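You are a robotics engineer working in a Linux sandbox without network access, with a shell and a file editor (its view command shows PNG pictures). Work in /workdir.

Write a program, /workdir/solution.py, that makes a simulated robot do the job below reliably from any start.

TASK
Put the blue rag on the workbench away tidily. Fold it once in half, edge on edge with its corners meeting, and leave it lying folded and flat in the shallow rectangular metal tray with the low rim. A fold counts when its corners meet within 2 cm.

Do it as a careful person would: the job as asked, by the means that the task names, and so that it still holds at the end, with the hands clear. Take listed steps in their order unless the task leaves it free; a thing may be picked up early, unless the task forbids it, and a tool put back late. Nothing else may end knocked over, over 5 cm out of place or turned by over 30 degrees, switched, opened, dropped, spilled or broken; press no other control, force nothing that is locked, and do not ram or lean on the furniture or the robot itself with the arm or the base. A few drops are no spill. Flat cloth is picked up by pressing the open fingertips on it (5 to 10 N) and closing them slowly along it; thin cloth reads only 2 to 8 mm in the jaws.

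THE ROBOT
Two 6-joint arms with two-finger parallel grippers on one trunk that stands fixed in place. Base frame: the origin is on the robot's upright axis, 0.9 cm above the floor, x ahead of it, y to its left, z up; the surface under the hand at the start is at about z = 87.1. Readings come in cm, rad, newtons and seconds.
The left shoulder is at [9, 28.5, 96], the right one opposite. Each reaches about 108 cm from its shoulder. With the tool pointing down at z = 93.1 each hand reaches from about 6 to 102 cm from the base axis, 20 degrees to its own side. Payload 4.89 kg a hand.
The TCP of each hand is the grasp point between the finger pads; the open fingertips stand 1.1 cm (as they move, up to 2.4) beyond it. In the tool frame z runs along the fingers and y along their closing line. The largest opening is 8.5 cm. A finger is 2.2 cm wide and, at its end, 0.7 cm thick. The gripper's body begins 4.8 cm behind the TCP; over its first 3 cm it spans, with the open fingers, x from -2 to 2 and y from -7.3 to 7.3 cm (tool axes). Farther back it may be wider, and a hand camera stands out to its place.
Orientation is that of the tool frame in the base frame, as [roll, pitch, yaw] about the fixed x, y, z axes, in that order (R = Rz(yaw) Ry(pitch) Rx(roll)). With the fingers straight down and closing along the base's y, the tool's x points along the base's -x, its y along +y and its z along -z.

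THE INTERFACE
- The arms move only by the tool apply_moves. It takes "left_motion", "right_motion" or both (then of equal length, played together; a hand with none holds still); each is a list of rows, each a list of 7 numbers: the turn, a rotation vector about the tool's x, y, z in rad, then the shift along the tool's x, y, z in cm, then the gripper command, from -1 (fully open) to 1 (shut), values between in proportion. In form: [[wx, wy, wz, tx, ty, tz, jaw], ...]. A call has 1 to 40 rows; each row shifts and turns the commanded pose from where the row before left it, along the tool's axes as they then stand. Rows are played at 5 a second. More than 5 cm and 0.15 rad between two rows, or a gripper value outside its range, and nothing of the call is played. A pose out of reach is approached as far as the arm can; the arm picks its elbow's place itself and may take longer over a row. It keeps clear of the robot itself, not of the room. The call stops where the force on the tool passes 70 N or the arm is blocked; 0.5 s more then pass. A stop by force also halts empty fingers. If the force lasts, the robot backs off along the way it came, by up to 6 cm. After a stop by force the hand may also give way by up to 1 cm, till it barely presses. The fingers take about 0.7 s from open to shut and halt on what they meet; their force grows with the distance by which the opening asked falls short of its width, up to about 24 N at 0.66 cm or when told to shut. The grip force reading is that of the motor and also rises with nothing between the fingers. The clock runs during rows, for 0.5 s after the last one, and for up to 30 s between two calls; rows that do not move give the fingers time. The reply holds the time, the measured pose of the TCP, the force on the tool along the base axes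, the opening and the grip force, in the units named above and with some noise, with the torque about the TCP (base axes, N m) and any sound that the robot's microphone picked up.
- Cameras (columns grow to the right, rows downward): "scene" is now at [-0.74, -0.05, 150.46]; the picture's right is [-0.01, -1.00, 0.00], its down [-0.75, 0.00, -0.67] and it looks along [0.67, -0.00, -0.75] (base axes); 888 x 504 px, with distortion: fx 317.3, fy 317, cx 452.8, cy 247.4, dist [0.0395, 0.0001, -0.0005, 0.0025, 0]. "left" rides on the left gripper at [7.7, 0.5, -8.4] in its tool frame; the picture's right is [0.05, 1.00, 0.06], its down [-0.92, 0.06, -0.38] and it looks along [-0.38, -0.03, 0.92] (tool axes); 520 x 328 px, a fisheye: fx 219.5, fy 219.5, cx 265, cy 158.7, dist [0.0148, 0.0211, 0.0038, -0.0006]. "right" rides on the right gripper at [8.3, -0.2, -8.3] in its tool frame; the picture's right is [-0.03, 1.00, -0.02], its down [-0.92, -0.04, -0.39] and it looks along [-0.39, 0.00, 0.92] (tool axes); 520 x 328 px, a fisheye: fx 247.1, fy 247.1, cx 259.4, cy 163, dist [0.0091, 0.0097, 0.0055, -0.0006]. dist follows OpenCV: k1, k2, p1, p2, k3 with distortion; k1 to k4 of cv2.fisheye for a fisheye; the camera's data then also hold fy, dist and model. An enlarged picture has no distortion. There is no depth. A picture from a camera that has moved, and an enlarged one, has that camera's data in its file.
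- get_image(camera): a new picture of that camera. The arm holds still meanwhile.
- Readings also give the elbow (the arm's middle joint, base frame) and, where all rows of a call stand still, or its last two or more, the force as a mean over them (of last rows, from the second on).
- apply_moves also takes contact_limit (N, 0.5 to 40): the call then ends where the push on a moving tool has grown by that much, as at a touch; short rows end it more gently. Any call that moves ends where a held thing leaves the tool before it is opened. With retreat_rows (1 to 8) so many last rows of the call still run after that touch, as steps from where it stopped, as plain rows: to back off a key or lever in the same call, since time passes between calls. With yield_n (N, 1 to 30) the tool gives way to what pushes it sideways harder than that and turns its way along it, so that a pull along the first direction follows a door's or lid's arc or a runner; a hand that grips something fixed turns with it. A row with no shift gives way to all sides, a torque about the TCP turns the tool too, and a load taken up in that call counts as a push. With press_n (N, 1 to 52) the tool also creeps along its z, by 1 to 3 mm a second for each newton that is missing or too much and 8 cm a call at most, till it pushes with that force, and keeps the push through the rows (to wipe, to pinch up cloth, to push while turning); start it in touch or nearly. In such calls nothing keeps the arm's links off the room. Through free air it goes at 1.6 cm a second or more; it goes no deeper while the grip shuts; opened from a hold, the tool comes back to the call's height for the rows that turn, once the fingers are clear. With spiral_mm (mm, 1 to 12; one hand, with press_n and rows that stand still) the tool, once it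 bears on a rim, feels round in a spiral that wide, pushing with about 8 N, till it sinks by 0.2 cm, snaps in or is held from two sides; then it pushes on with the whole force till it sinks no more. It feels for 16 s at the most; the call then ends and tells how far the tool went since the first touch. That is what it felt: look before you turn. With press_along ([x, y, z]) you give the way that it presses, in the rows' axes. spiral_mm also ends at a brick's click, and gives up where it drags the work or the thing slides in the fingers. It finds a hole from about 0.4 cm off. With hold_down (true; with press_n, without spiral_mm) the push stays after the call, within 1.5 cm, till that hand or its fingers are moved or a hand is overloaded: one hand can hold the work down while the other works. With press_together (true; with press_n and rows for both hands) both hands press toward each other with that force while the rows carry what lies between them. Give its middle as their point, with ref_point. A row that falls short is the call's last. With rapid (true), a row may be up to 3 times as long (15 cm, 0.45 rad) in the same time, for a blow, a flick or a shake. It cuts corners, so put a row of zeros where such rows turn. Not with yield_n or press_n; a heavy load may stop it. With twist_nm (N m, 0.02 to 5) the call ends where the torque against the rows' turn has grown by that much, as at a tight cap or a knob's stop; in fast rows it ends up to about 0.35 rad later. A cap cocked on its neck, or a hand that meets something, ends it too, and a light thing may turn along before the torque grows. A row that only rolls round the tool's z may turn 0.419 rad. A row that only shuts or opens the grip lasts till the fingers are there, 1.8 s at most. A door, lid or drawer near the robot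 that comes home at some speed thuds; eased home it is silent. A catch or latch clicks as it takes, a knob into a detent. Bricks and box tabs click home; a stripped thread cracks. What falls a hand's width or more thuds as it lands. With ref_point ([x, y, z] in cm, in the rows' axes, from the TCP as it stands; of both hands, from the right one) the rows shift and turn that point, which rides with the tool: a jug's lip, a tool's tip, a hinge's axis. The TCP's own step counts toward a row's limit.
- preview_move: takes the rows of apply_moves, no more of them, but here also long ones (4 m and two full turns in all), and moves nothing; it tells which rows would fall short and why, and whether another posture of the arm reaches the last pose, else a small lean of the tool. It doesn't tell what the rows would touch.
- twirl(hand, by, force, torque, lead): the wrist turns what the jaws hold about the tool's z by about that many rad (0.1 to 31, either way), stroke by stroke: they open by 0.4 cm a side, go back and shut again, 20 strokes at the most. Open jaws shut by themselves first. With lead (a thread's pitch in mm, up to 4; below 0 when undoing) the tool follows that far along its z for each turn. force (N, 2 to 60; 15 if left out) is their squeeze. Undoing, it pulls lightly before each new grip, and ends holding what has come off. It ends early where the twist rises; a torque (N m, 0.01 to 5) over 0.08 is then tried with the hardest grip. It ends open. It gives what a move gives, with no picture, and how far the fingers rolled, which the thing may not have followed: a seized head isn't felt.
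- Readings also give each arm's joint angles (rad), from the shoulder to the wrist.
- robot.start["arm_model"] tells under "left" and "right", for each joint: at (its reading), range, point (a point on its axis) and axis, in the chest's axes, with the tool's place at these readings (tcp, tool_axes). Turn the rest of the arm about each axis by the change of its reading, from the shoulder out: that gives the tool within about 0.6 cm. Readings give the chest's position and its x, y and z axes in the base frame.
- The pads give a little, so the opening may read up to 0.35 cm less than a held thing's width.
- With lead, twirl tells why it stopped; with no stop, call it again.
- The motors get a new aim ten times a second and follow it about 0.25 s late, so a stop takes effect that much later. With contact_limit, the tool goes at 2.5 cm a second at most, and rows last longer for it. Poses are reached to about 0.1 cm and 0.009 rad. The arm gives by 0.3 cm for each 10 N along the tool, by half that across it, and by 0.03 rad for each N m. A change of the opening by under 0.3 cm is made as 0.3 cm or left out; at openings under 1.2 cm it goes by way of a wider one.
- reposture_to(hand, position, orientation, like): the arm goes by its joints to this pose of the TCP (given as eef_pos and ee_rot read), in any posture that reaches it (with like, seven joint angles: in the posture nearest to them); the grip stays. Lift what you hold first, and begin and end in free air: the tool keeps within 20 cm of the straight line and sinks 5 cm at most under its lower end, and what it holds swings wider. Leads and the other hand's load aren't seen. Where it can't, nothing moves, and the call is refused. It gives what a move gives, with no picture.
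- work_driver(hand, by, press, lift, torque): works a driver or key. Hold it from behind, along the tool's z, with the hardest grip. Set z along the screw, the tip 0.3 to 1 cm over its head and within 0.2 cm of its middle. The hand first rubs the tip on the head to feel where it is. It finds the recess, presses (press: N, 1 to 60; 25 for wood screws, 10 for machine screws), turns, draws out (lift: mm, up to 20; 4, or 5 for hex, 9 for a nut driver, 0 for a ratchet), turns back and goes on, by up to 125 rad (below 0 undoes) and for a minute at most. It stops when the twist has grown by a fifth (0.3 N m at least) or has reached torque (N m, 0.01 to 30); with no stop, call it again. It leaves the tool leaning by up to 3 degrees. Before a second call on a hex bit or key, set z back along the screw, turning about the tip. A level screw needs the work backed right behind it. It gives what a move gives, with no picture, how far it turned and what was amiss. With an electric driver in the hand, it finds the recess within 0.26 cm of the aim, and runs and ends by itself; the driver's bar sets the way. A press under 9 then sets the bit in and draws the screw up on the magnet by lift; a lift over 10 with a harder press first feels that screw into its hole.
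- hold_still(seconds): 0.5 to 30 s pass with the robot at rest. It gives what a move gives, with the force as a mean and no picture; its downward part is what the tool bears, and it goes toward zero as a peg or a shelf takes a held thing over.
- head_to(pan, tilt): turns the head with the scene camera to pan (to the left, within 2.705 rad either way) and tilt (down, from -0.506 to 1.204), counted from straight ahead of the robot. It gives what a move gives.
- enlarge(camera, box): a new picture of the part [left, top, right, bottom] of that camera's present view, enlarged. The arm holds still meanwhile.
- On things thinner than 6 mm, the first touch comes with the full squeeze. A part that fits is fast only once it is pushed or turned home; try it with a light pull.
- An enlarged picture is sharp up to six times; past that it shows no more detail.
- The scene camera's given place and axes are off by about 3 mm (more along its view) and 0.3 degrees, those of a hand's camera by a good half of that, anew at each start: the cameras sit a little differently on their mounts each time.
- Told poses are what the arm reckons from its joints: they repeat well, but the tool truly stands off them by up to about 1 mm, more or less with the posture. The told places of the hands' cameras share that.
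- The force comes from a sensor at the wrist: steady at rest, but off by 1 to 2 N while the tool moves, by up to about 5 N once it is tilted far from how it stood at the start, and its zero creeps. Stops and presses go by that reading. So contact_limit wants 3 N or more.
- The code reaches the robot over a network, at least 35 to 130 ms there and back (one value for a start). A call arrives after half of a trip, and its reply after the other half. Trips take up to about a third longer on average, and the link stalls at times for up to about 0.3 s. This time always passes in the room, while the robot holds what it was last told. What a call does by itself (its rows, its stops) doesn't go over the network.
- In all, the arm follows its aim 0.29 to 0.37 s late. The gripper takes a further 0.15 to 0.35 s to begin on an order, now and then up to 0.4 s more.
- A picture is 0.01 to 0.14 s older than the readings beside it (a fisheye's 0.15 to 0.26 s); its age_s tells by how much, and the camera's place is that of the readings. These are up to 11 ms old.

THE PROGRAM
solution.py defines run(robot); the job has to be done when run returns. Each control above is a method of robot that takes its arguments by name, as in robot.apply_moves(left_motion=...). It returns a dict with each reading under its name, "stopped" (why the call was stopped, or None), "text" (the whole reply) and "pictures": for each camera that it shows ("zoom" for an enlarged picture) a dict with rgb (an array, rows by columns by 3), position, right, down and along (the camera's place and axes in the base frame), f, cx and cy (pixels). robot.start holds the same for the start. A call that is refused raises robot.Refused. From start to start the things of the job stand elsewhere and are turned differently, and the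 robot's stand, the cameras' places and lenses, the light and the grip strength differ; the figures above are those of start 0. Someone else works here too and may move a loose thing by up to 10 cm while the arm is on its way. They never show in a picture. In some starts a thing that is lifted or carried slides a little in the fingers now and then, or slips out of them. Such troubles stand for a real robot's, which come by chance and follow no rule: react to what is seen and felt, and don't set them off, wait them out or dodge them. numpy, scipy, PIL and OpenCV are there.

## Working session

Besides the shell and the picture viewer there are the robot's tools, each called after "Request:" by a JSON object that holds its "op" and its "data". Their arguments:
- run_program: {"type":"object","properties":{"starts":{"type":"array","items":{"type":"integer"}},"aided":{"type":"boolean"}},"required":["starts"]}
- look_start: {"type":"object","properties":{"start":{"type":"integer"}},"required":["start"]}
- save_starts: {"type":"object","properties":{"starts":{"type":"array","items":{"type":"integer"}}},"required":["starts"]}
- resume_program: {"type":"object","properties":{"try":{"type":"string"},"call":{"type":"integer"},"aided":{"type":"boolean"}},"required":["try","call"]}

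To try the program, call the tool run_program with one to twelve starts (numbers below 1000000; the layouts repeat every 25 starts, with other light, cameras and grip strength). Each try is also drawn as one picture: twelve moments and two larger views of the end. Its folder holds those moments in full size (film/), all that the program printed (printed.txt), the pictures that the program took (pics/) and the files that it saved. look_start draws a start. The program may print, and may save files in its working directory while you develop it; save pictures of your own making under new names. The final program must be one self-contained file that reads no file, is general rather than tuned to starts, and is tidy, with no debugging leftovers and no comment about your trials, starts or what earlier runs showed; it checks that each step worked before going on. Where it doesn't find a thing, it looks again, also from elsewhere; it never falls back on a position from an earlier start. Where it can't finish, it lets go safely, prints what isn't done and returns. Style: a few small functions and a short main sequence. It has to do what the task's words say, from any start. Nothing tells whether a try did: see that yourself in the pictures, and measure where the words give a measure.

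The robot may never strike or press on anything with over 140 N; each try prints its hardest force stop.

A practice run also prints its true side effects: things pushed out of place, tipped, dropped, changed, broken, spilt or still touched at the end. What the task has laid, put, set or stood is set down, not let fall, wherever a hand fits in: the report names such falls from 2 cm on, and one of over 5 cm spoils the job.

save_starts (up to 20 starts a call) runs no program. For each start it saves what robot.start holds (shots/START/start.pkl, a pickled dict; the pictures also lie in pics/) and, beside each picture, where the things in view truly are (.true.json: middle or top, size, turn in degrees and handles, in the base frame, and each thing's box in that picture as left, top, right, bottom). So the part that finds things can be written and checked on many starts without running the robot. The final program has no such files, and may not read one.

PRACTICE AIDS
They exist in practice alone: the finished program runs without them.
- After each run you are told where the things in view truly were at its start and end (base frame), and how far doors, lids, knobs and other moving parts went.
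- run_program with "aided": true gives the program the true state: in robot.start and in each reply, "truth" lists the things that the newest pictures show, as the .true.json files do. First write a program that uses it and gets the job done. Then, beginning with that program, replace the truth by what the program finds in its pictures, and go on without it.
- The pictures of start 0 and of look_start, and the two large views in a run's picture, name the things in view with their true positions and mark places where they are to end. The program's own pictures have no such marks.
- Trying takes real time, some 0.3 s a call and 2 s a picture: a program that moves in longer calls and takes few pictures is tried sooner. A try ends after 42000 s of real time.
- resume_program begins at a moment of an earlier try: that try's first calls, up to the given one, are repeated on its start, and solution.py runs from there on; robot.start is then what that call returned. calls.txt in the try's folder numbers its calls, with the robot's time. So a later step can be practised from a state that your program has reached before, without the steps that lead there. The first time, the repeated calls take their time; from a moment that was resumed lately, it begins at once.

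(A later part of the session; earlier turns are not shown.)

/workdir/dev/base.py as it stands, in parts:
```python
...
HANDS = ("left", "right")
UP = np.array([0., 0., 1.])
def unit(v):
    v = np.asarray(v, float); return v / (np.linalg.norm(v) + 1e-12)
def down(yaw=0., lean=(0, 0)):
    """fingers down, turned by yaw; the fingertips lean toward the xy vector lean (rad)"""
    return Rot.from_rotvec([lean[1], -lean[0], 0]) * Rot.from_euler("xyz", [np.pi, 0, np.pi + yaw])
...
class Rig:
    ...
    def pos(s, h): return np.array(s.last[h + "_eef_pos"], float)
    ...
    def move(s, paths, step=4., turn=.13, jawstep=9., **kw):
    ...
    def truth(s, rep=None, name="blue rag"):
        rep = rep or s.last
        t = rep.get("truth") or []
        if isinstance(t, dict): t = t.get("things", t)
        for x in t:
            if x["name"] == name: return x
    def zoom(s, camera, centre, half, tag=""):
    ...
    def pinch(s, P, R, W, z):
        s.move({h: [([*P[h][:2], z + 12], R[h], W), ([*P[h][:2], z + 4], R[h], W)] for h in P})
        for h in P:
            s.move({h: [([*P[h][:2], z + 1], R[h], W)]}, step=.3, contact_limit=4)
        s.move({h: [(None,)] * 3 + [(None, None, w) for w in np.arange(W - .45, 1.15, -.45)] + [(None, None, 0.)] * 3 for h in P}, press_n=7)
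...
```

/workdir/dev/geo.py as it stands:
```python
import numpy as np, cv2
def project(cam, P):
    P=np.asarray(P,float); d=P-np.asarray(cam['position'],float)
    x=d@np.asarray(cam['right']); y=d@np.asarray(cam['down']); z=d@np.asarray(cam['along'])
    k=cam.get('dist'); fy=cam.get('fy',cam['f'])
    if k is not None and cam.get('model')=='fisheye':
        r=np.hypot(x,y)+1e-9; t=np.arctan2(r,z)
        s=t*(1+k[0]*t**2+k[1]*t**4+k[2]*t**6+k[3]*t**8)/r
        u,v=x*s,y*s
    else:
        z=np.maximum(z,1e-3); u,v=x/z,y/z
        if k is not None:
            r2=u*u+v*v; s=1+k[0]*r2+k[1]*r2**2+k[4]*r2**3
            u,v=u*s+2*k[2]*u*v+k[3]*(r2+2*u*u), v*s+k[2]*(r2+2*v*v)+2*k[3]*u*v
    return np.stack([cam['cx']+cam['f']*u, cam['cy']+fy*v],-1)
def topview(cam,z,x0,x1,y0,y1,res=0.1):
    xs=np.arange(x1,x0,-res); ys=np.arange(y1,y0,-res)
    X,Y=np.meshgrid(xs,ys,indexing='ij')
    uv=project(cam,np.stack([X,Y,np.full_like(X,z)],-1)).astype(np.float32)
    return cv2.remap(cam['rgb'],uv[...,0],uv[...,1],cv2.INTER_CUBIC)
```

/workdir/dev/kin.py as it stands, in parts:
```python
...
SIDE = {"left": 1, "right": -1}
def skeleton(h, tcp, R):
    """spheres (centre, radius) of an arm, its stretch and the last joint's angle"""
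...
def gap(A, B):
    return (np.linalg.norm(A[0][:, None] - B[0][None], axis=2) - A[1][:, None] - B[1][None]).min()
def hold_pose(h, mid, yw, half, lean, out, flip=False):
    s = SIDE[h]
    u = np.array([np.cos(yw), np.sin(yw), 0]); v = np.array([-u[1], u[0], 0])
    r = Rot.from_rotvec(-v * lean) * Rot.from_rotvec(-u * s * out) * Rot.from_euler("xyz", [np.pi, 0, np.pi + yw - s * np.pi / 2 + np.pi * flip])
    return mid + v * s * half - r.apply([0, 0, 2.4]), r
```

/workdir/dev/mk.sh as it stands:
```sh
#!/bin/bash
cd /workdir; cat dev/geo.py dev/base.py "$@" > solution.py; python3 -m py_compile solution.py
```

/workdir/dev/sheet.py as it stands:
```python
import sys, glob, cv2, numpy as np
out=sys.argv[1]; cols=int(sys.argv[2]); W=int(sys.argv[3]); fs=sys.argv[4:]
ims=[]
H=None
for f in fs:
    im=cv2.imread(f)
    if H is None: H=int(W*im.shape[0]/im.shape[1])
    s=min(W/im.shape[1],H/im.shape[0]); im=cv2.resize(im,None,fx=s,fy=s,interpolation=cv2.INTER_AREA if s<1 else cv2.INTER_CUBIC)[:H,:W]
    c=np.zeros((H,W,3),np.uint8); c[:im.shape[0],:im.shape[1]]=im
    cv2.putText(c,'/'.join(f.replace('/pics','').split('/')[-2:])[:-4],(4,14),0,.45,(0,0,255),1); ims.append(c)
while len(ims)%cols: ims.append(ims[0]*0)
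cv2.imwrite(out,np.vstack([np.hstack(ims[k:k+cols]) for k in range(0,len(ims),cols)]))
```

```bash
cd /workdir; python3 - <<'E'
import pickle, numpy as np, re, collections
d=pickle.load(open('runs/005_start0/pv.pkl','rb'))
c=collections.Counter()
for ps,gp,L,n,t in d:
    for m in re.findall(r'\(row \d+: ([^;]*);',t) or [t[:100]]: c[m]+=1
print(c)
import sys; sys.path.insert(0,'dev'); from kin import *
for lo in np.arange(-2,6,.5):
    s=[x for x in d if lo<=x[1]<lo+.5 and x[2]<81]
    print('gap',lo,len(s),sum('other arm' in x[4] for x in s))
for lo in np.arange(78,83,.5):
    s=[x for x in d if lo<=x[2]<lo+.5 and 'other arm' not in x[4]]
    print('L',lo,len(s),sum('short' in x[4] for x in s))
for ps,gp,L,n,t in d:
    if 'other arm' in t and gp>1.5:
        A,B=[skeleton(h,*ps[h]) for h in ('left','right')]
        D=np.linalg.norm(A[0][:, None] - B[0][None], axis=2) - A[1][:, None] - B[1][None]
        i,j=np.unravel_index(D.argmin(),D.shape); print(round(gp,1),round(L),divmod(int(i),14),divmod(int(j),14),n,t[:110])
E
```

```text
Counter({'every row is in reach': 316, 'the arm would meet the other arm': 22, 'joint 3 at its end (1 is at the shoulder)': 16})
gap -2.0 5 4
gap -1.5 6 0
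gap -1.0 10 5
gap -0.5 9 4
gap 0.0 14 0
gap 0.5 15 0
gap 1.0 26 1
gap 1.5 19 0
gap 2.0 26 0
gap 2.5 31 0
gap 3.0 32 0
gap 3.5 24 0
gap 4.0 25 0
gap 4.5 25 0
gap 5.0 21 0
gap 5.5 20 0
L 78.0 6 0
L 78.5 18 0
L 79.0 5 0
L 79.5 7 0
L 80.0 13 0
L 80.5 7 0
L 81.0 11 0
L 81.5 10 0
L 82.0 12 11
L 82.5 5 5
```

```bash
cd /workdir/dev; cat > feas.py <<'E'
from kin import *
import itertools
def best(mid,yw,dr,leans,half=9.5,G=1.5):
    c={}
    for h in SIDE:
        c[h]=[]
        for o in (0,.12,.24,.36,.5,-.12,-.24,-.36):
            for l in leans:
                sk=skeleton(h,*hold_pose(h,mid,yw,half,l*dr,o,h=='right'))
                if sk[2]<80.8: c[h].append((abs(o),o,l,sk))
    for a,b in sorted(itertools.product(c['left'],c['right']),key=lambda p:(max(p[0][0],p[1][0]),p[0][0]+p[1][0],abs(p[0][2]-.3)+abs(p[1][2]-.3))):
        if gap(a[3],b[3])>G: return max(a[0],b[0]),a[1:3],b[1:3]
    return (9,)
for T in [(76,-22),(84,-25),(71,-35),(77,-34),(83,-14),(83,-34)]:
    out=[]
    for ty in (-80,-60,-40,-20,0,10,30,50,70):
        r=[]
        for yw in (ty+90,ty-90):
            if not -100<yw<140: continue
            yw=np.radians(yw); u=np.array([np.cos(yw),np.sin(yw),0]); t=np.array([*T,88.])
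            for dr in (1,-1):
                a=best(t+dr*u*6+[0,0,11],yw,dr,(-.3,0,.3,.6,.8)); 
                if a[0]==9: continue
                b=best(t-dr*u*5+[0,0,.5],yw,dr,(0,.3,.5))
                r.append((max(a[0],b[0]),round(np.degrees(yw))*1,dr))
        out.append((ty,min(r) if r else None))
    print(T,out,flush=True)
E
time python3 feas.py
```

```text
(76, -22) [(-80, (0, 10, 1)), (-60, (0, 30, -1)), (-40, (0, 50, -1)), (-20, (0, 70, -1)), (0, (0, 90, -1)), (10, (0, 100, -1)), (30, (0, -60, 1)), (50, (0, -40, 1)), (70, (0, -20, 1))]
(84, -25) [(-80, (0, 10, 1)), (-60, (0.12, 30, 1)), (-40, (0.24, 50, -1)), (-20, (0.12, 70, -1)), (0, (0.12, 90, -1)), (10, (0.12, 100, -1)), (30, (0.12, 120, -1)), (50, None), (70, (0, -20, 1))]
(71, -35) [(-80, (0, 10, 1)), (-60, (0.12, 30, -1)), (-40, (0.12, 50, -1)), (-20, (0, 70, -1)), (0, (0, 90, -1)), (10, (0, 100, -1)), (30, (0, 120, -1)), (50, (0, -40, 1)), (70, (0, -20, 1))]
(77, -34) [(-80, (0.12, 10, 1)), (-60, (0.24, 30, 1)), (-40, (0.24, 50, -1)), (-20, (0.12, 70, -1)), (0, (0, 90, -1)), (10, (0, 100, -1)), (30, None), (50, None), (70, (0.12, -20, 1))]
(83, -14) [(-80, (0, 10, 1)), (-60, (0, 30, -1)), (-40, (0, 50, 1)), (-20, (0, 70, 1)), (0, (0.12, 90, -1)), (10, (0.24, 100, -1)), (30, (0, -60, 1)), (50, (0, -40, 1)), (70, (0, -20, 1))]
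(83, -34) [(-80, (0.36, 10, 1)), (-60, (0.36, 30, 1)), (-40, (0.36, 50, -1)), (-20, (0.24, 70, -1)), (0, (0.36, 90, -1)), (10, (9, 100, 1)), (30, None), (50, None), (70, None)]
real	0m4.019s
user	0m4.049s
sys	0m0.049s
```

```bash
cd /workdir; python3 - <<'E'
import json
c={i:[x for x in json.load(open(f'shots/{i}/pics/000_scene.true.json'))['things'] if x['name']=='blue rag'][0]['centre'][:2] for i in range(13)}
open('dev/which.py','w').write(f'''CENTRES={c}
def which(g):
    c=g.truth(g.robot.start)["centre"]
    return min(CENTRES,key=lambda i:np.hypot(CENTRES[i][0]-c[0],CENTRES[i][1]-c[1]))
''')
E
cat > dev/e5.py <<'E'
def spread(g, variant):
    rag = g.truth(g.rep); C = np.array(rag["own_corners"]); z = C[:, 2].min()
    nr, fr, fl, nl = C
    ey = nl - nr; ey[2] = 0; ey = unit(ey); ex = np.cross(ey, UP); yaw = np.arctan2(ex[1], ex[0])
    c = (nl + nr) / 2 + ex * 12
    R = {"left": down(yaw - np.pi / 2), "right": down(yaw + np.pi / 2)}
    a, b = {1: (2.1, 1.8), 2: (.9, 1.8), 3: (1.4, 2.4)}[variant]
    if variant == 3: R = {h: down(yaw) for h in HANDS}
    P = {"left": nl + ex * a - ey * b, "right": nr + ex * a + ey * b}
    g.pinch(P, R, 3.0, z); z0 = g.pos("left")[2]
    def at(h, d, up, lean): return (np.array([*(P[h] + ex * d)[:2], z0 + up]), Rot.from_rotvec(-ey * lean) * R[h])
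    g.move({h: [at(h, 2, 8, 0), at(h, 10, 25, .2 if variant < 3 else -.3)] for h in HANDS}, step=2)
    g.zoom("scene", c + UP * 10, 20, "hang")
    g.move({h: [at(h, 20, 23, .5), at(h, 18, 18, .5), at(h, 13, 13, .3)] for h in HANDS}, step=1.5)
    if variant == 1:
        g.move({h: [at(h, -1, 2.5, 0), at(h, -1.5, 1.2, -.15), at(h, -.5, .1, 0)] for h in HANDS}, step=1.)
        g.move({h: [(None,)] * 3 + [(None, None, 3.5)] for h in HANDS}, press_n=4)
    elif variant == 2:
        g.move({h: [at(h, 0, 1.5, .5), at(h, -1, 0.5, .5)] for h in HANDS}, step=1.5)
        g.move({h: [at(h, -1.5, 1.2, .5) + (2.5,)] for h in HANDS})
    else:
        g.move({h: [at(h, 0, 1.5, 0), at(h, -1, 0.3, 0)] for h in HANDS}, step=1.5)
        g.move({h: [(None,)] * 3 + [(None, None, 3.5)] for h in HANDS}, press_n=4)
    g.move({h: [(g.pos(h) + UP * 3 - ex * (2 if variant == 2 else 0),), at(h, -5, 15, 0)] for h in HANDS}, step=1.5)
    g.rep = g.zoom("scene", c, 18, "up")
def onehand(g, W, inset):
    rag = g.truth(g.rep); C = np.array(rag["own_corners"]); z = C[:, 2].min(); tray = g.truth(g.rep, "hatch lid pan")
    nr, fr, fl, nl = C
    ey = nl - nr + fl - fr; ey[2] = 0; ey = unit(ey); ex = np.cross(ey, UP); yaw = np.arctan2(ex[1], ex[0]); c = C.mean(0)
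    P = {"left": c + ey * 9.5, "right": c - ey * 9.5}
    R = {"left": down(yaw - np.pi / 2), "right": down(yaw + np.pi / 2)}
    g.pinch(P, R, 3.0, z); z0 = g.pos("left")[2]
    def at(h, d, up, lean): return (np.array([*(P[h] + ex * d)[:2], z0 + up]), Rot.from_rotvec(-ey * lean) * R[h])
    g.move({h: [at(h, 0, 14, 0), at(h, 7, 12, .3), at(h, 4, 9, .3), at(h, -5, 2, .3), at(h, -6, .5, .3)] for h in HANDS}, step=1.3)
    g.move({h: [at(h, -6.3, .9, .3) + (2.5,)] for h in HANDS})
    g.move({h: [at(h, -8, 4, .3), at(h, -8, 15, 0)] for h in HANDS}, step=1.5)
    g.move({"left": [([50, 35, z + 25],)]})
    C = np.array(g.truth(g.zoom("scene", c, 18, "folded"))["own_corners"])
    p = (C[0] + C[1]) / 2 - ex * 5.8 + ey * inset
    g.pinch({"right": p}, {"right": down(yaw)}, W, z)
    g.zoom("scene", c, 18, "pinched")
    g.move({"right": [(g.pos("right") + UP * 10 + ey * 2,), (g.pos("right") + UP * 26 - ey * 4,)]}, step=1.5)
    g.zoom("scene", p + UP * 10, 18, "hang")
    T = np.array(tray["top"]); ty = np.radians(tray["yaw"]); u = np.array([np.cos(ty), np.sin(ty), 0])
    if u @ [1, .3, 0] < 0: u = -u
    v = np.cross(UP, u); ty = np.arctan2(u[1], u[0])
    def at(d, up, lean): return (np.array([*(T + u * d)[:2], z0 + up]), Rot.from_rotvec(-v * lean) * down(ty - np.pi / 2))
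    g.move({"right": [at(0, 25, .2), at(11, 23, .5), at(9, 18, .5), at(4, 13, .3), at(-9.5, 2.5, 0), at(-10, 1.5, -.15), at(-9, .4, 0)]}, step=1.3)
    g.move({"right": [(None,)] * 3 + [(None, None, W + .5)]}, press_n=4)
    g.move({"right": [at(-9, 4, 0), at(-9, 20, 0)]}, step=1.5)
    g.zoom("scene", T, 18, "up")
def run(robot):
    g = Rig(robot); k = which(g); g.rep = robot.start
    if k in (0, 1, 9): return onehand(g, *{0: (3., 2.3), 1: (4.5, 3.), 9: (4., 1.3)}[k])
    for i in range(2): spread(g, {2: 1, 5: 1, 4: 2, 7: 2, 10: 3}[k])
E
dev/mk.sh dev/which.py dev/e5.py
```

```text
(no output)
```

Request:
{"op": "run_program", "data": {"starts": [0,1,9,2,7,10], "aided": true}}

```text
start 0: the program ran to its end; ended at 65 s after 21 calls; force stops 0; side effects: none; picture: runs/006_start0/film.png
truly, at the start (base frame, cm): blue rag middle [72.2, 10.3, 87.1], its own corners [[61.4, -3.4, 87.1], [85.2, -0.8, 87.2], [82.7, 23.2, 87.1], [58.9, 20.6, 87.2]], 100% lying open; hatch lid pan top [75.8, -22.5, 87.2], turned -3.0 degrees; rough welded bracket middle [59.8, 48.4, 87.7], turned 4.0 degrees; hatch lid pan middle [75.8, -22.5, 87.9], turned -3.0 degrees; sander switch middle [77.8, 54.8, 91.3], turned to -0.0 degrees (shut 0.0, open 36.0); rough welded bracket middle [66.5, 67.4, 87.7], turned 44.0 degrees; sanding disc middle [88.3, 56.2, 99.6], turned to 0.0 degrees (shut 0.0, open 360.0); parts scale tare button middle [89.2, 21.2, 89.0], slid to -0.0 (shut 0.0, open 0.2)
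truly, at the end (base frame, cm): blue rag middle [77.3, -22.9, 87.8], its own corners [[64.4, -27.2, 87.5], [64.8, -27.7, 87.6], [87.4, -29.3, 87.6], [88.4, -29.0, 87.5]], 52% lying open; hatch lid pan top [75.8, -22.5, 87.2], turned -3.0 degrees; hatch lid pan middle [75.8, -22.5, 87.9], turned -3.0 degrees; rough welded bracket middle [59.8, 48.4, 87.7], turned 4.0 degrees; hand brush middle [99.7, -14.1, 90.9], turned 7.0 degrees; rough welded bracket middle [66.5, 67.4, 87.7], turned 44.0 degrees
truly, parts that move: sander switch turns from 0 (shut) to 36 (open) degrees: -0 at the start, -0 to -0 on the way, -0 at the end; sanding disc turns from 0 (shut) to 360 (open) degrees: 0 at the start, 0 to 0 on the way, 0 at the end; parts scale tare button slides from 0 (shut) to 2 (open) mm: -0 at the start, -0 to -0 on the way, -0 at the end; right workbench drawer slides from 0 (shut) to 385 (open) mm: 0 at the start, 0 to 0 on the way, 0 at the end

start 1: the program ran to its end; ended at 78 s after 21 calls; force stops 0; side effects: none; picture: runs/006_start1/film.png
truly, at the start (base frame, cm): blue rag middle [73.1, -4.6, 88.0], its own corners [[60.1, -16.3, 88.0], [83.9, -17.7, 88.0], [85.6, 6.4, 88.0], [61.7, 7.8, 88.1]], 100% lying open; hatch lid pan top [70.7, -35.1, 88.1], turned -10.0 degrees; rough welded bracket middle [66.9, 36.2, 88.6], turned -19.0 degrees; hatch lid pan middle [70.7, -35.1, 88.7], turned -10.0 degrees; rough welded bracket middle [77.5, 45.0, 88.6], turned 5.0 degrees; sander switch middle [86.2, 38.3, 92.2], turned to -0.0 degrees (shut 0.0, open 36.0)
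truly, at the end (base frame, cm): blue rag middle [70.9, -35.5, 88.7], its own corners [[57.6, -38.1, 88.4], [58.0, -38.4, 88.5], [81.4, -43.3, 88.4], [81.0, -42.9, 88.4]], 52% lying open; hatch lid pan top [70.7, -35.1, 88.1], turned -10.0 degrees; hatch lid pan middle [70.7, -35.1, 88.7], turned -10.0 degrees; rough welded bracket middle [66.9, 36.2, 88.6], turned -19.0 degrees; rough welded bracket middle [77.5, 45.0, 88.6], turned 5.0 degrees; hand brush middle [96.2, -31.0, 91.8], turned -2.0 degrees; sander switch middle [86.2, 38.3, 92.2], turned to -0.0 degrees (shut 0.0, open 36.0)
truly, parts that move: sander switch turns from 0 (shut) to 36 (open) degrees: -0 at the start, -0 to -0 on the way, -0 at the end; right workbench drawer slides from 0 (shut) to 385 (open) mm: 0 at the start, 0 to 0 on the way, 0 at the end; sanding disc turns from 0 (shut) to 360 (open) degrees: 0 at the start, 0 to 0 on the way, 0 at the end; parts scale tare button slides from 0 (shut) to 2 (open) mm: -0 at the start, -0 to -0 on the way, -0 at the end

start 9: the program ran to its end; ended at 91 s after 21 calls; force stops 0; side effects: none; picture: runs/006_start9/film.png
truly, at the start (base frame, cm): blue rag middle [78.0, 1.3, 87.8], its own corners [[65.9, -11.3, 87.8], [89.8, -11.0, 87.8], [89.6, 13.2, 87.8], [65.7, 12.8, 87.8]], 100% lying open; hatch lid pan top [73.4, -28.9, 87.9], turned -79.0 degrees; rough welded bracket middle [70.4, 36.5, 88.3], turned 64.0 degrees; hatch lid pan middle [73.4, -28.9, 88.5], turned -79.0 degrees; rough welded bracket middle [79.5, 51.2, 88.3], turned -23.0 degrees; sander switch middle [87.8, 45.0, 92.0], turned to -0.0 degrees (shut 0.0, open 36.0); sanding disc middle [98.4, 45.4, 100.2], turned to 0.0 degrees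 (shut 0.0, open 360.0)
truly, at the end (base frame, cm): blue rag middle [72.9, -26.8, 88.3], its own corners [[80.7, -37.9, 88.2], [81.0, -37.6, 88.3], [76.0, -14.1, 88.2], [75.4, -14.6, 88.2]], 52% lying open; hatch lid pan top [73.4, -29.0, 87.9], turned -79.0 degrees; hatch lid pan middle [73.4, -29.0, 88.5], turned -79.0 degrees; rough welded bracket middle [70.4, 36.5, 88.3], turned 64.0 degrees; hand brush middle [103.0, -24.7, 91.6], turned 2.0 degrees; rough welded bracket middle [79.5, 51.2, 88.3], turned -23.0 degrees; sander switch middle [87.8, 45.0, 92.0], turned to -0.0 degrees (shut 0.0, open 36.0)
truly, parts that move: sander switch turns from 0 (shut) to 36 (open) degrees: -0 at the start, -0 to -0 on the way, -0 at the end; sanding disc turns from 0 (shut) to 360 (open) degrees: 0 at the start, 0 to 0 on the way, 0 at the end; right workbench drawer slides from 0 (shut) to 385 (open) mm: 0 at the start, 0 to 0 on the way, 0 at the end; parts scale tare button slides from 0 (shut) to 2 (open) mm: -0 at the start, -0 to -0 on the way, -0 at the end

start 2: the program ran to its end; ended at 94 s after 23 calls; force stops 0; side effects: none; picture: runs/006_start2/film.png
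truly, at the start (base frame, cm): blue rag middle [72.5, 2.1, 88.4], its own corners [[61.8, -9.9, 88.3], [85.6, -8.1, 88.3], [73.9, -0.9, 88.8], [61.1, 14.2, 88.3]], 80% lying open; hatch lid pan top [74.3, -24.0, 88.3], turned -11.0 degrees; hatch lid pan middle [74.3, -24.0, 89.0], turned -11.0 degrees; rough welded bracket middle [71.9, 42.2, 88.8], turned -20.0 degrees; rough welded bracket middle [63.0, 53.7, 88.8], turned -31.0 degrees; right workbench drawer middle [77.7, 3.0, 74.3], slid to 0.0 (shut 0.0, open 38.5)
truly, at the end (base frame, cm): blue rag middle [70.9, 3.4, 88.3], its own corners [[60.1, -9.7, 88.3], [83.1, -8.2, 88.3], [81.8, 15.6, 88.3], [59.8, 13.9, 88.3]], 97% lying open; hatch lid pan top [74.3, -24.0, 88.3], turned -11.0 degrees; hatch lid pan middle [74.3, -24.0, 89.0], turned -11.0 degrees; rough welded bracket middle [71.9, 42.2, 88.8], turned -20.0 degrees; right workbench drawer middle [77.7, 3.0, 74.3], slid to 0.0 (shut 0.0, open 38.5); parts scale tare button middle [93.2, 21.9, 90.1], slid to -0.0 (shut 0.0, open 0.2); sander switch middle [80.1, 47.5, 92.4], turned to -0.0 degrees (shut 0.0, open 36.0); rough welded bracket middle [63.0, 53.7, 88.8], turned -31.0 degrees
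truly, parts that move: right workbench drawer slides from 0 (shut) to 385 (open) mm: 0 at the start, 0 to 0 on the way, 0 at the end; parts scale tare button slides from 0 (shut) to 2 (open) mm: -0 at the start, -0 to -0 on the way, -0 at the end; sander switch turns from 0 (shut) to 36 (open) degrees: -0 at the start, -0 to -0 on the way, -0 at the end; sanding disc turns from 0 (shut) to 360 (open) degrees: 0 at the start, 0 to 0 on the way, 0 at the end

start 7: the program ran to its end; ended at 62 s after 23 calls; force stops 0; side effects: none; picture: runs/006_start7/film.png
truly, at the start (base frame, cm): blue rag middle [75.0, 11.3, 87.4], its own corners [[64.6, -1.9, 87.3], [88.3, 1.5, 87.3], [79.4, 11.0, 87.5], [62.5, 22.2, 87.4]], 86% lying open; hatch lid pan top [77.2, -22.4, 87.4], turned 3.0 degrees; hatch lid pan middle [77.2, -22.4, 88.0], turned 3.0 degrees; rough welded bracket middle [66.4, 53.8, 87.8], turned 42.0 degrees
truly, at the end (base frame, cm): blue rag middle [73.4, 12.2, 87.4], its own corners [[64.3, -1.7, 87.3], [86.5, 1.7, 87.3], [83.3, 25.4, 87.3], [61.4, 22.1, 87.3]], 98% lying open; hatch lid pan top [77.2, -22.4, 87.4], turned 3.0 degrees; hatch lid pan middle [77.2, -22.4, 88.0], turned 3.0 degrees; rough welded bracket middle [66.4, 53.8, 87.8], turned 42.0 degrees; right workbench drawer middle [79.5, 12.1, 73.3], slid to 0.0 (shut 0.0, open 38.5); sander switch middle [78.2, 56.6, 91.5], turned to -0.0 degrees (shut 0.0, open 36.0)
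truly, parts that move: right workbench drawer slides from 0 (shut) to 385 (open) mm: 0 at the start, 0 to 0 on the way, 0 at the end; sander switch turns from 0 (shut) to 36 (open) degrees: -0 at the start, -0 to -0 on the way, -0 at the end; sanding disc turns from 0 (shut) to 360 (open) degrees: 0 at the start, 0 to 0 on the way, 0 at the end; parts scale tare button slides from 0 (shut) to 2 (open) mm: -0 at the start, -0 to -0 on the way, -0 at the end

start 10: the program ran to its end; ended at 68 s after 23 calls; force stops 0; side effects: none; picture: runs/006_start10/film.png
truly, at the start (base frame, cm): blue rag middle [79.9, 8.3, 87.8], its own corners [[71.1, -7.0, 87.5], [93.9, 0.4, 87.5], [86.4, 23.1, 87.5], [67.3, 16.8, 87.6]], 93% lying open; hatch lid pan top [84.1, -25.2, 87.6], turned 7.0 degrees; rough welded bracket middle [67.1, 45.3, 88.1], turned 48.0 degrees; hatch lid pan middle [84.1, -25.2, 88.2], turned 7.0 degrees; rough welded bracket middle [74.6, 56.7, 88.1], turned -14.0 degrees; sander switch middle [85.2, 50.5, 91.7], turned to -0.0 degrees (shut 0.0, open 36.0)
truly, at the end (base frame, cm): blue rag middle [77.8, 7.8, 87.7], its own corners [[67.3, -4.7, 87.8], [91.0, -2.2, 87.6], [87.2, 21.5, 87.5], [64.2, 16.3, 87.6]], 98% lying open; hatch lid pan top [84.1, -25.2, 87.6], turned 7.0 degrees; hatch lid pan middle [84.1, -25.2, 88.2], turned 7.0 degrees; rough welded bracket middle [67.1, 45.3, 88.1], turned 48.0 degrees; right workbench drawer middle [85.0, 5.9, 73.6], slid to 0.0 (shut 0.0, open 38.5)
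truly, parts that move: sander switch turns from 0 (shut) to 36 (open) degrees: -0 at the start, -0 to -0 on the way, -0 at the end; right workbench drawer slides from 0 (shut) to 385 (open) mm: 0 at the start, 0 to 0 on the way, 0 at the end; sanding disc turns from 0 (shut) to 360 (open) degrees: 0 at the start, 0 to 0 on the way, 0 at the end
```

```bash
cd /workdir; for s in 0 1 9 2 7 10; do echo == $s; grep ZOOM runs/006_start$s/log.txt | sed 's/(.*own_corners//'; done; python3 dev/sheet.py dev/s.png 4 480 $(for s in 0 1 9 2 7 10; do ls runs/006_start$s/pics/*zoom*.png; done)
```

```text
== 0
ZOOM folded ': [[77.8, -2.2, 87.2], [78.1, -1.9, 87.3], [76.2, 22.2, 87.2], [75.6, 21.8, 87.1]], 'top_z': 88.5, 'lies_open': 0.53}
ZOOM pinched ': [[76.9, -2.8, 87.2], [77.2, -2.6, 87.7], [76.2, 21.0, 87.2], [75.7, 20.7, 87.1]], 'top_z': 88.7, 'lies_open': 0.5}
ZOOM hang ': [[77.3, -6.8, 112.3], [77.7, -6.6, 112.8], [79.0, -3.5, 92.0], [78.0, -4.1, 91.9]], 'top_z': 114.3, 'lies_open': 0.07}
ZOOM up ': [[64.4, -27.2, 87.5], [64.8, -27.7, 87.6], [87.4, -29.3, 87.6], [88.4, -29.0, 87.5]], 'top_z': 89.3, 'lies_open': 0.52}
== 1
ZOOM folded ': [[76.8, -17.5, 88.0], [77.1, -17.2, 88.2], [79.0, 6.9, 88.1], [78.5, 6.6, 88.0]], 'top_z': 89.0, 'lies_open': 0.54}
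ZOOM pinched ': [[75.4, -17.3, 88.0], [75.7, -17.5, 88.2], [78.9, 5.0, 88.1], [78.4, 4.7, 88.0]], 'top_z': 90.2, 'lies_open': 0.47}
ZOOM hang ': [[75.7, -20.7, 112.8], [76.2, -20.6, 113.7], [78.1, -17.3, 95.0], [76.9, -17.8, 94.7]], 'top_z': 115.8, 'lies_open': 0.07}
ZOOM up ': [[57.6, -38.1, 88.4], [58.0, -38.4, 88.5], [81.4, -43.3, 88.4], [81.0, -42.9, 88.4]], 'top_z': 89.9, 'lies_open': 0.52}
== 9
ZOOM folded ': [[82.5, -11.5, 87.8], [82.7, -11.2, 88.0], [83.2, 13.0, 87.8], [82.8, 12.6, 87.8]], 'top_z': 88.8, 'lies_open': 0.52}
ZOOM pinched ': [[81.3, -12.9, 87.8], [81.8, -12.6, 87.9], [83.2, 11.4, 87.8], [82.8, 11.1, 87.8]], 'top_z': 89.4, 'lies_open': 0.51}
ZOOM hang ': [[80.9, -17.0, 112.7], [81.4, -16.9, 112.8], [82.8, -14.7, 91.9], [81.9, -15.1, 91.6]], 'top_z': 114.9, 'lies_open': 0.07}
ZOOM up ': [[80.7, -37.9, 88.2], [81.0, -37.6, 88.3], [76.0, -14.1, 88.2], [75.4, -14.6, 88.2]], 'top_z': 89.2, 'lies_open': 0.52}
== 2
ZOOM hang ': [[73.9, -9.5, 112.2], [74.0, -8.5, 92.6], [74.7, 14.2, 93.1], [73.0, 14.4, 112.2]], 'top_z': 114.1, 'lies_open': 0.12}
ZOOM up ': [[61.2, -9.8, 88.3], [84.6, -8.6, 88.3], [83.6, 15.3, 88.3], [60.6, 13.9, 88.3]], 'top_z': 89.1, 'lies_open': 1.0}
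ZOOM hang ': [[73.4, -9.4, 112.1], [76.1, -8.3, 92.8], [74.5, 15.3, 93.6], [72.5, 14.3, 112.2]], 'top_z': 114.4, 'lies_open': 0.15}
ZOOM up ': [[60.1, -9.7, 88.3], [83.1, -8.2, 88.3], [81.8, 15.6, 88.3], [59.8, 13.9, 88.3]], 'top_z': 89.8, 'lies_open': 0.97}
== 7
ZOOM hang ': [[75.8, -1.0, 112.0], [76.1, 0.1, 90.1], [77.2, 22.7, 90.5], [73.6, 23.2, 111.9]], 'top_z': 112.8, 'lies_open': 0.12}
ZOOM up ': [[64.4, -1.8, 87.3], [87.1, 0.9, 87.3], [84.7, 24.6, 87.3], [62.1, 22.1, 87.3]], 'top_z': 88.1, 'lies_open': 0.99}
ZOOM hang ': [[75.7, -0.7, 112.0], [78.5, 1.3, 90.7], [75.8, 24.5, 91.9], [73.4, 23.2, 111.8]], 'top_z': 113.0, 'lies_open': 0.13}
ZOOM up ': [[64.3, -1.7, 87.3], [86.5, 1.7, 87.3], [83.3, 25.4, 87.3], [61.4, 22.1, 87.3]], 'top_z': 88.1, 'lies_open': 0.98}
== 10
ZOOM hang ': [[75.9, -3.8, 102.8], [87.7, -1.6, 87.5], [82.0, 21.6, 87.5], [72.0, 16.2, 102.7]], 'top_z': 104.5, 'lies_open': 0.47}
ZOOM up ': [[69.3, -5.2, 87.5], [92.5, -1.0, 87.6], [87.6, 22.5, 87.5], [65.0, 16.3, 87.6]], 'top_z': 88.4, 'lies_open': 0.98}
ZOOM hang ': [[74.1, -1.9, 103.6], [84.3, -3.1, 87.5], [82.1, 20.7, 87.5], [71.4, 16.5, 105.2]], 'top_z': 106.2, 'lies_open': 0.42}
ZOOM up ': [[67.3, -4.7, 87.8], [91.0, -2.2, 87.6], [87.2, 21.5, 87.5], [64.2, 16.3, 87.6]], 'top_z': 88.7, 'lies_open': 0.98}
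```

View /workdir/dev/s.png

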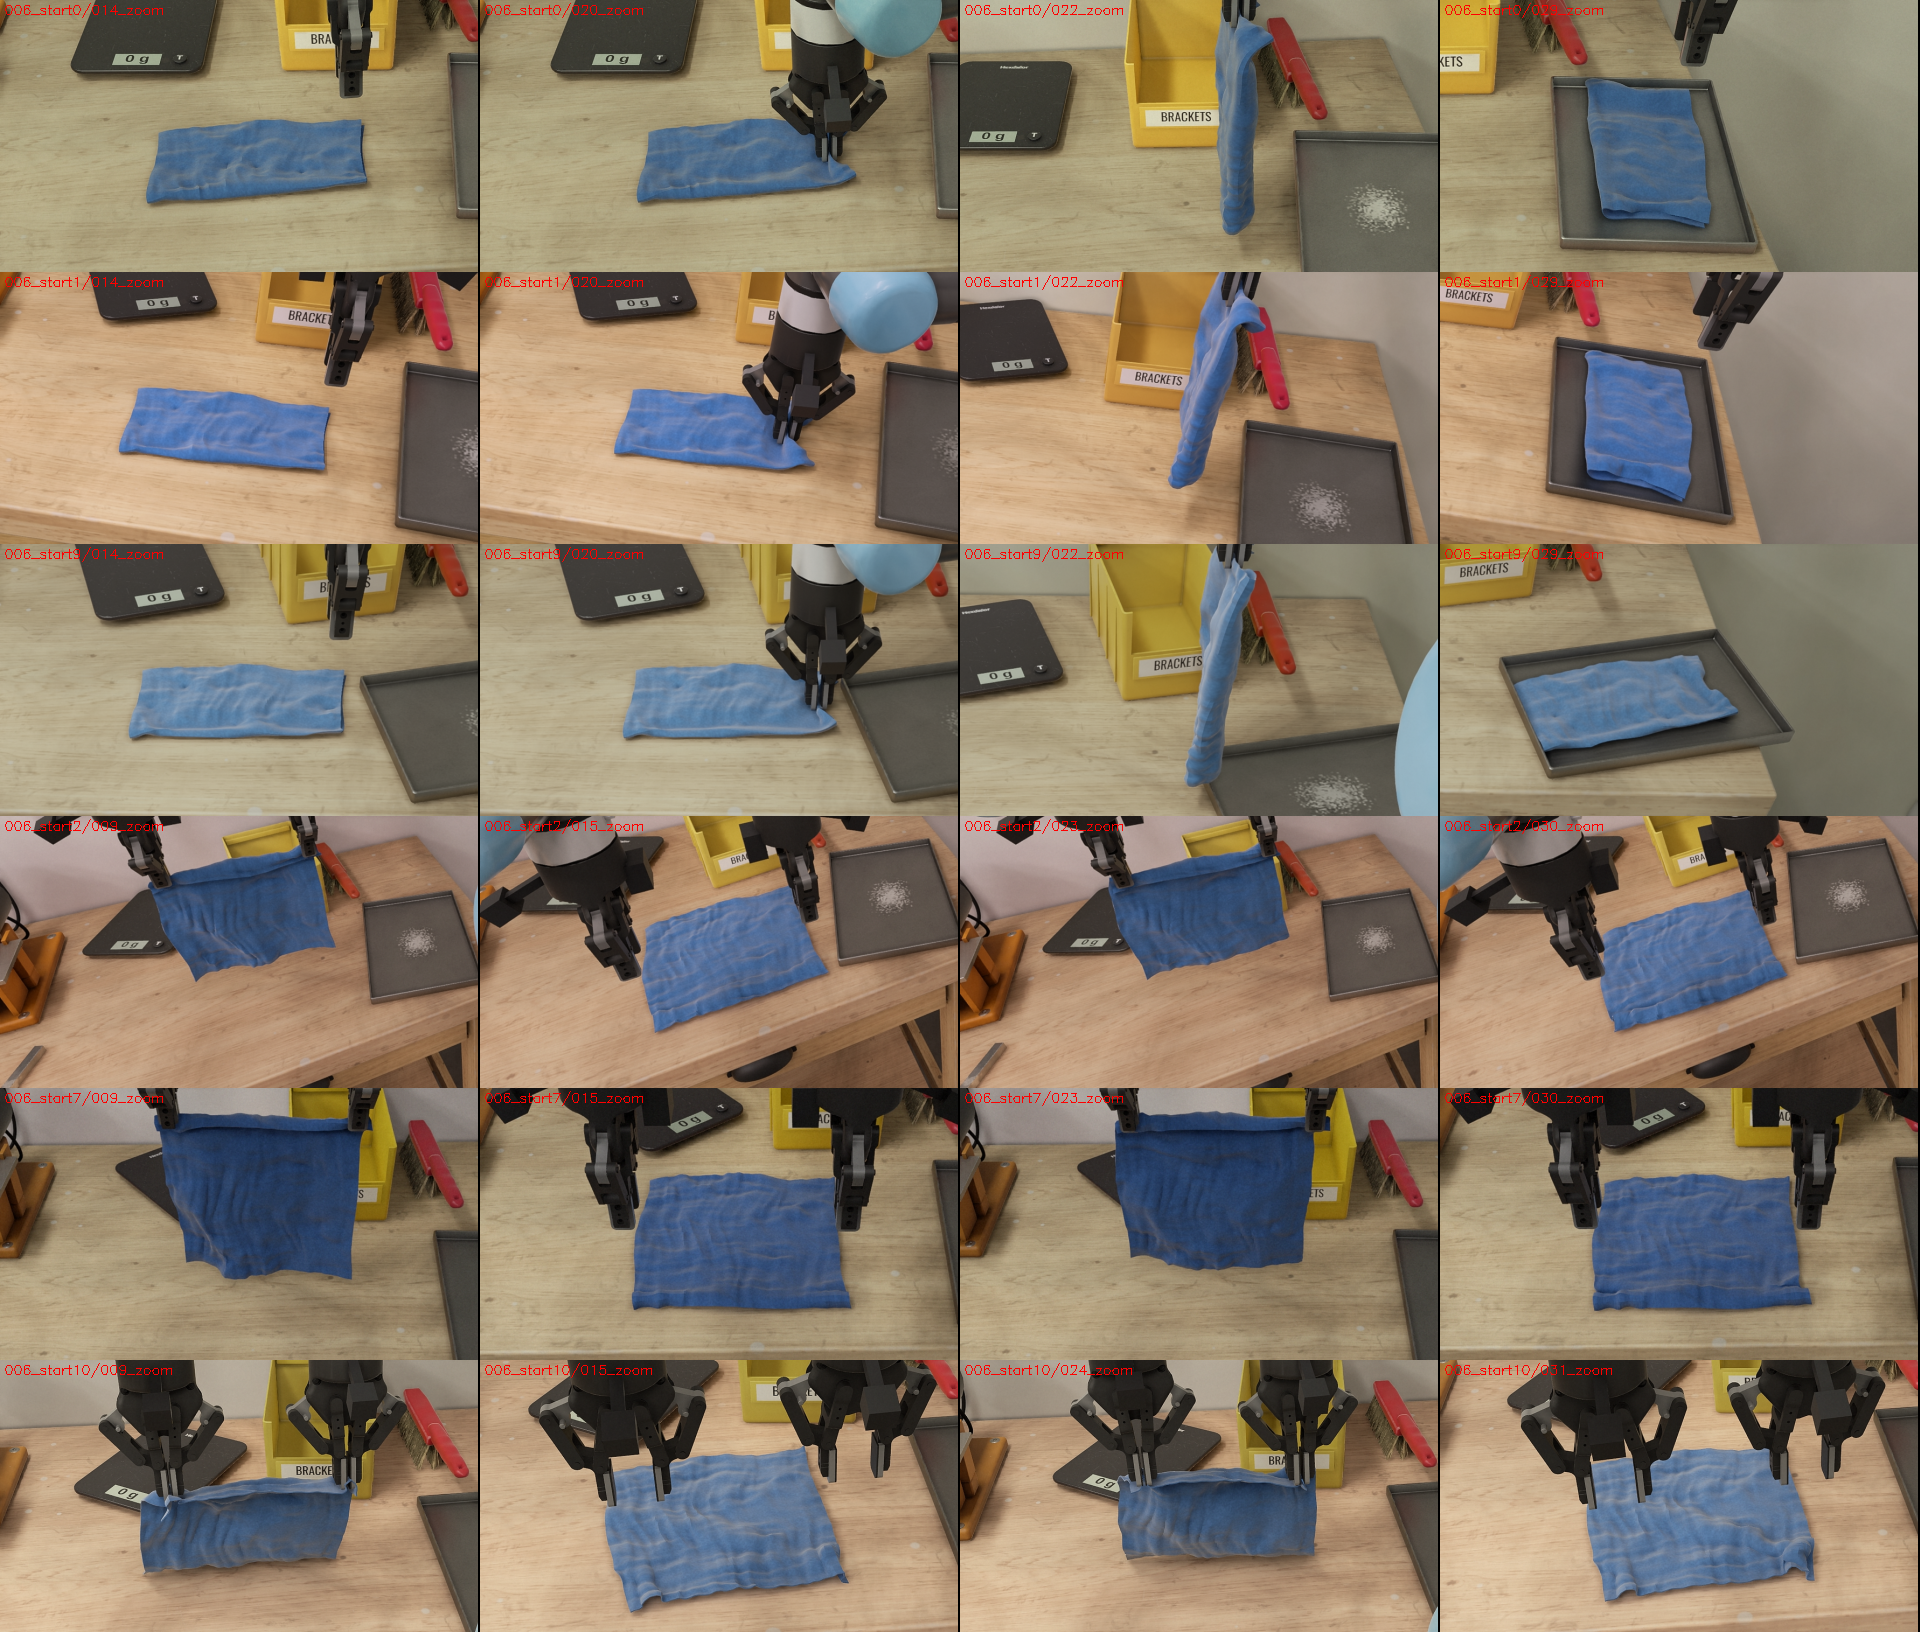

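```bash
cd /workdir
cat > dev/e6.py <<'E'
def view_pose(h, target, side):
    for lean in np.arange(0.05, .7, .05):
        R = down(0, (lean, 0)); sight = R.apply([-.14, 0, .99])
        tcp = target - 40 * sight + [0, side, 0] - R.apply([8, 0, -8.4])
        if skeleton(h, tcp, R)[2] < 80: break
    return tcp, R, 8.5
def shot(g, cam, c, half):
    pic = g.robot.get_image(camera=cam)["pictures"][cam]
    uv = project(pic, [[c[0] + a * half, c[1] + b * half * (2 if cam == "scene" else 1), c[2]] for a in (-1, 0, 1) for b in (-1, 0, 1)]); H, W = pic["rgb"].shape[:2]
    box = [int(max(0, uv[:, 0].min())), int(max(0, uv[:, 1].min())), int(min(W, uv[:, 0].max())), int(min(H, uv[:, 1].max()))]
    rep = g.robot.enlarge(camera=cam, box=box)
    return pic, rep["pictures"]["zoom"], box, rep["truth"]
def run(robot):
    g = Rig(robot); rag = g.truth(); tray = g.truth(name="hatch lid pan"); D = {"truth": robot.start["truth"]}
    c = np.array(rag["centre"]); T = np.array(tray["top"])
    r = robot.head_to(pan=-.1, tilt=.7); D["head"] = r["pictures"]
    g.move({"left": [view_pose("left", c, 12)], "right": [view_pose("right", c, -12)]})
    D["scene"] = shot(g, "scene", np.array([76, -8, 88.]), 25)
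    for h in HANDS: D[h] = shot(g, h, c, 19)
    g.move({"left": [([52, 30, 116], down())], "right": [view_pose("right", c, -4)]})
    D["right2"] = shot(g, "right", c, 19)
    g.move({"right": [view_pose("right", T, 0)]})
    D["tray"] = shot(g, "right", T, 19)
    pickle.dump(D, open("D.pkl", "wb"))
E
dev/mk.sh dev/kin.py dev/e6.py
```

```text
(no output)
```

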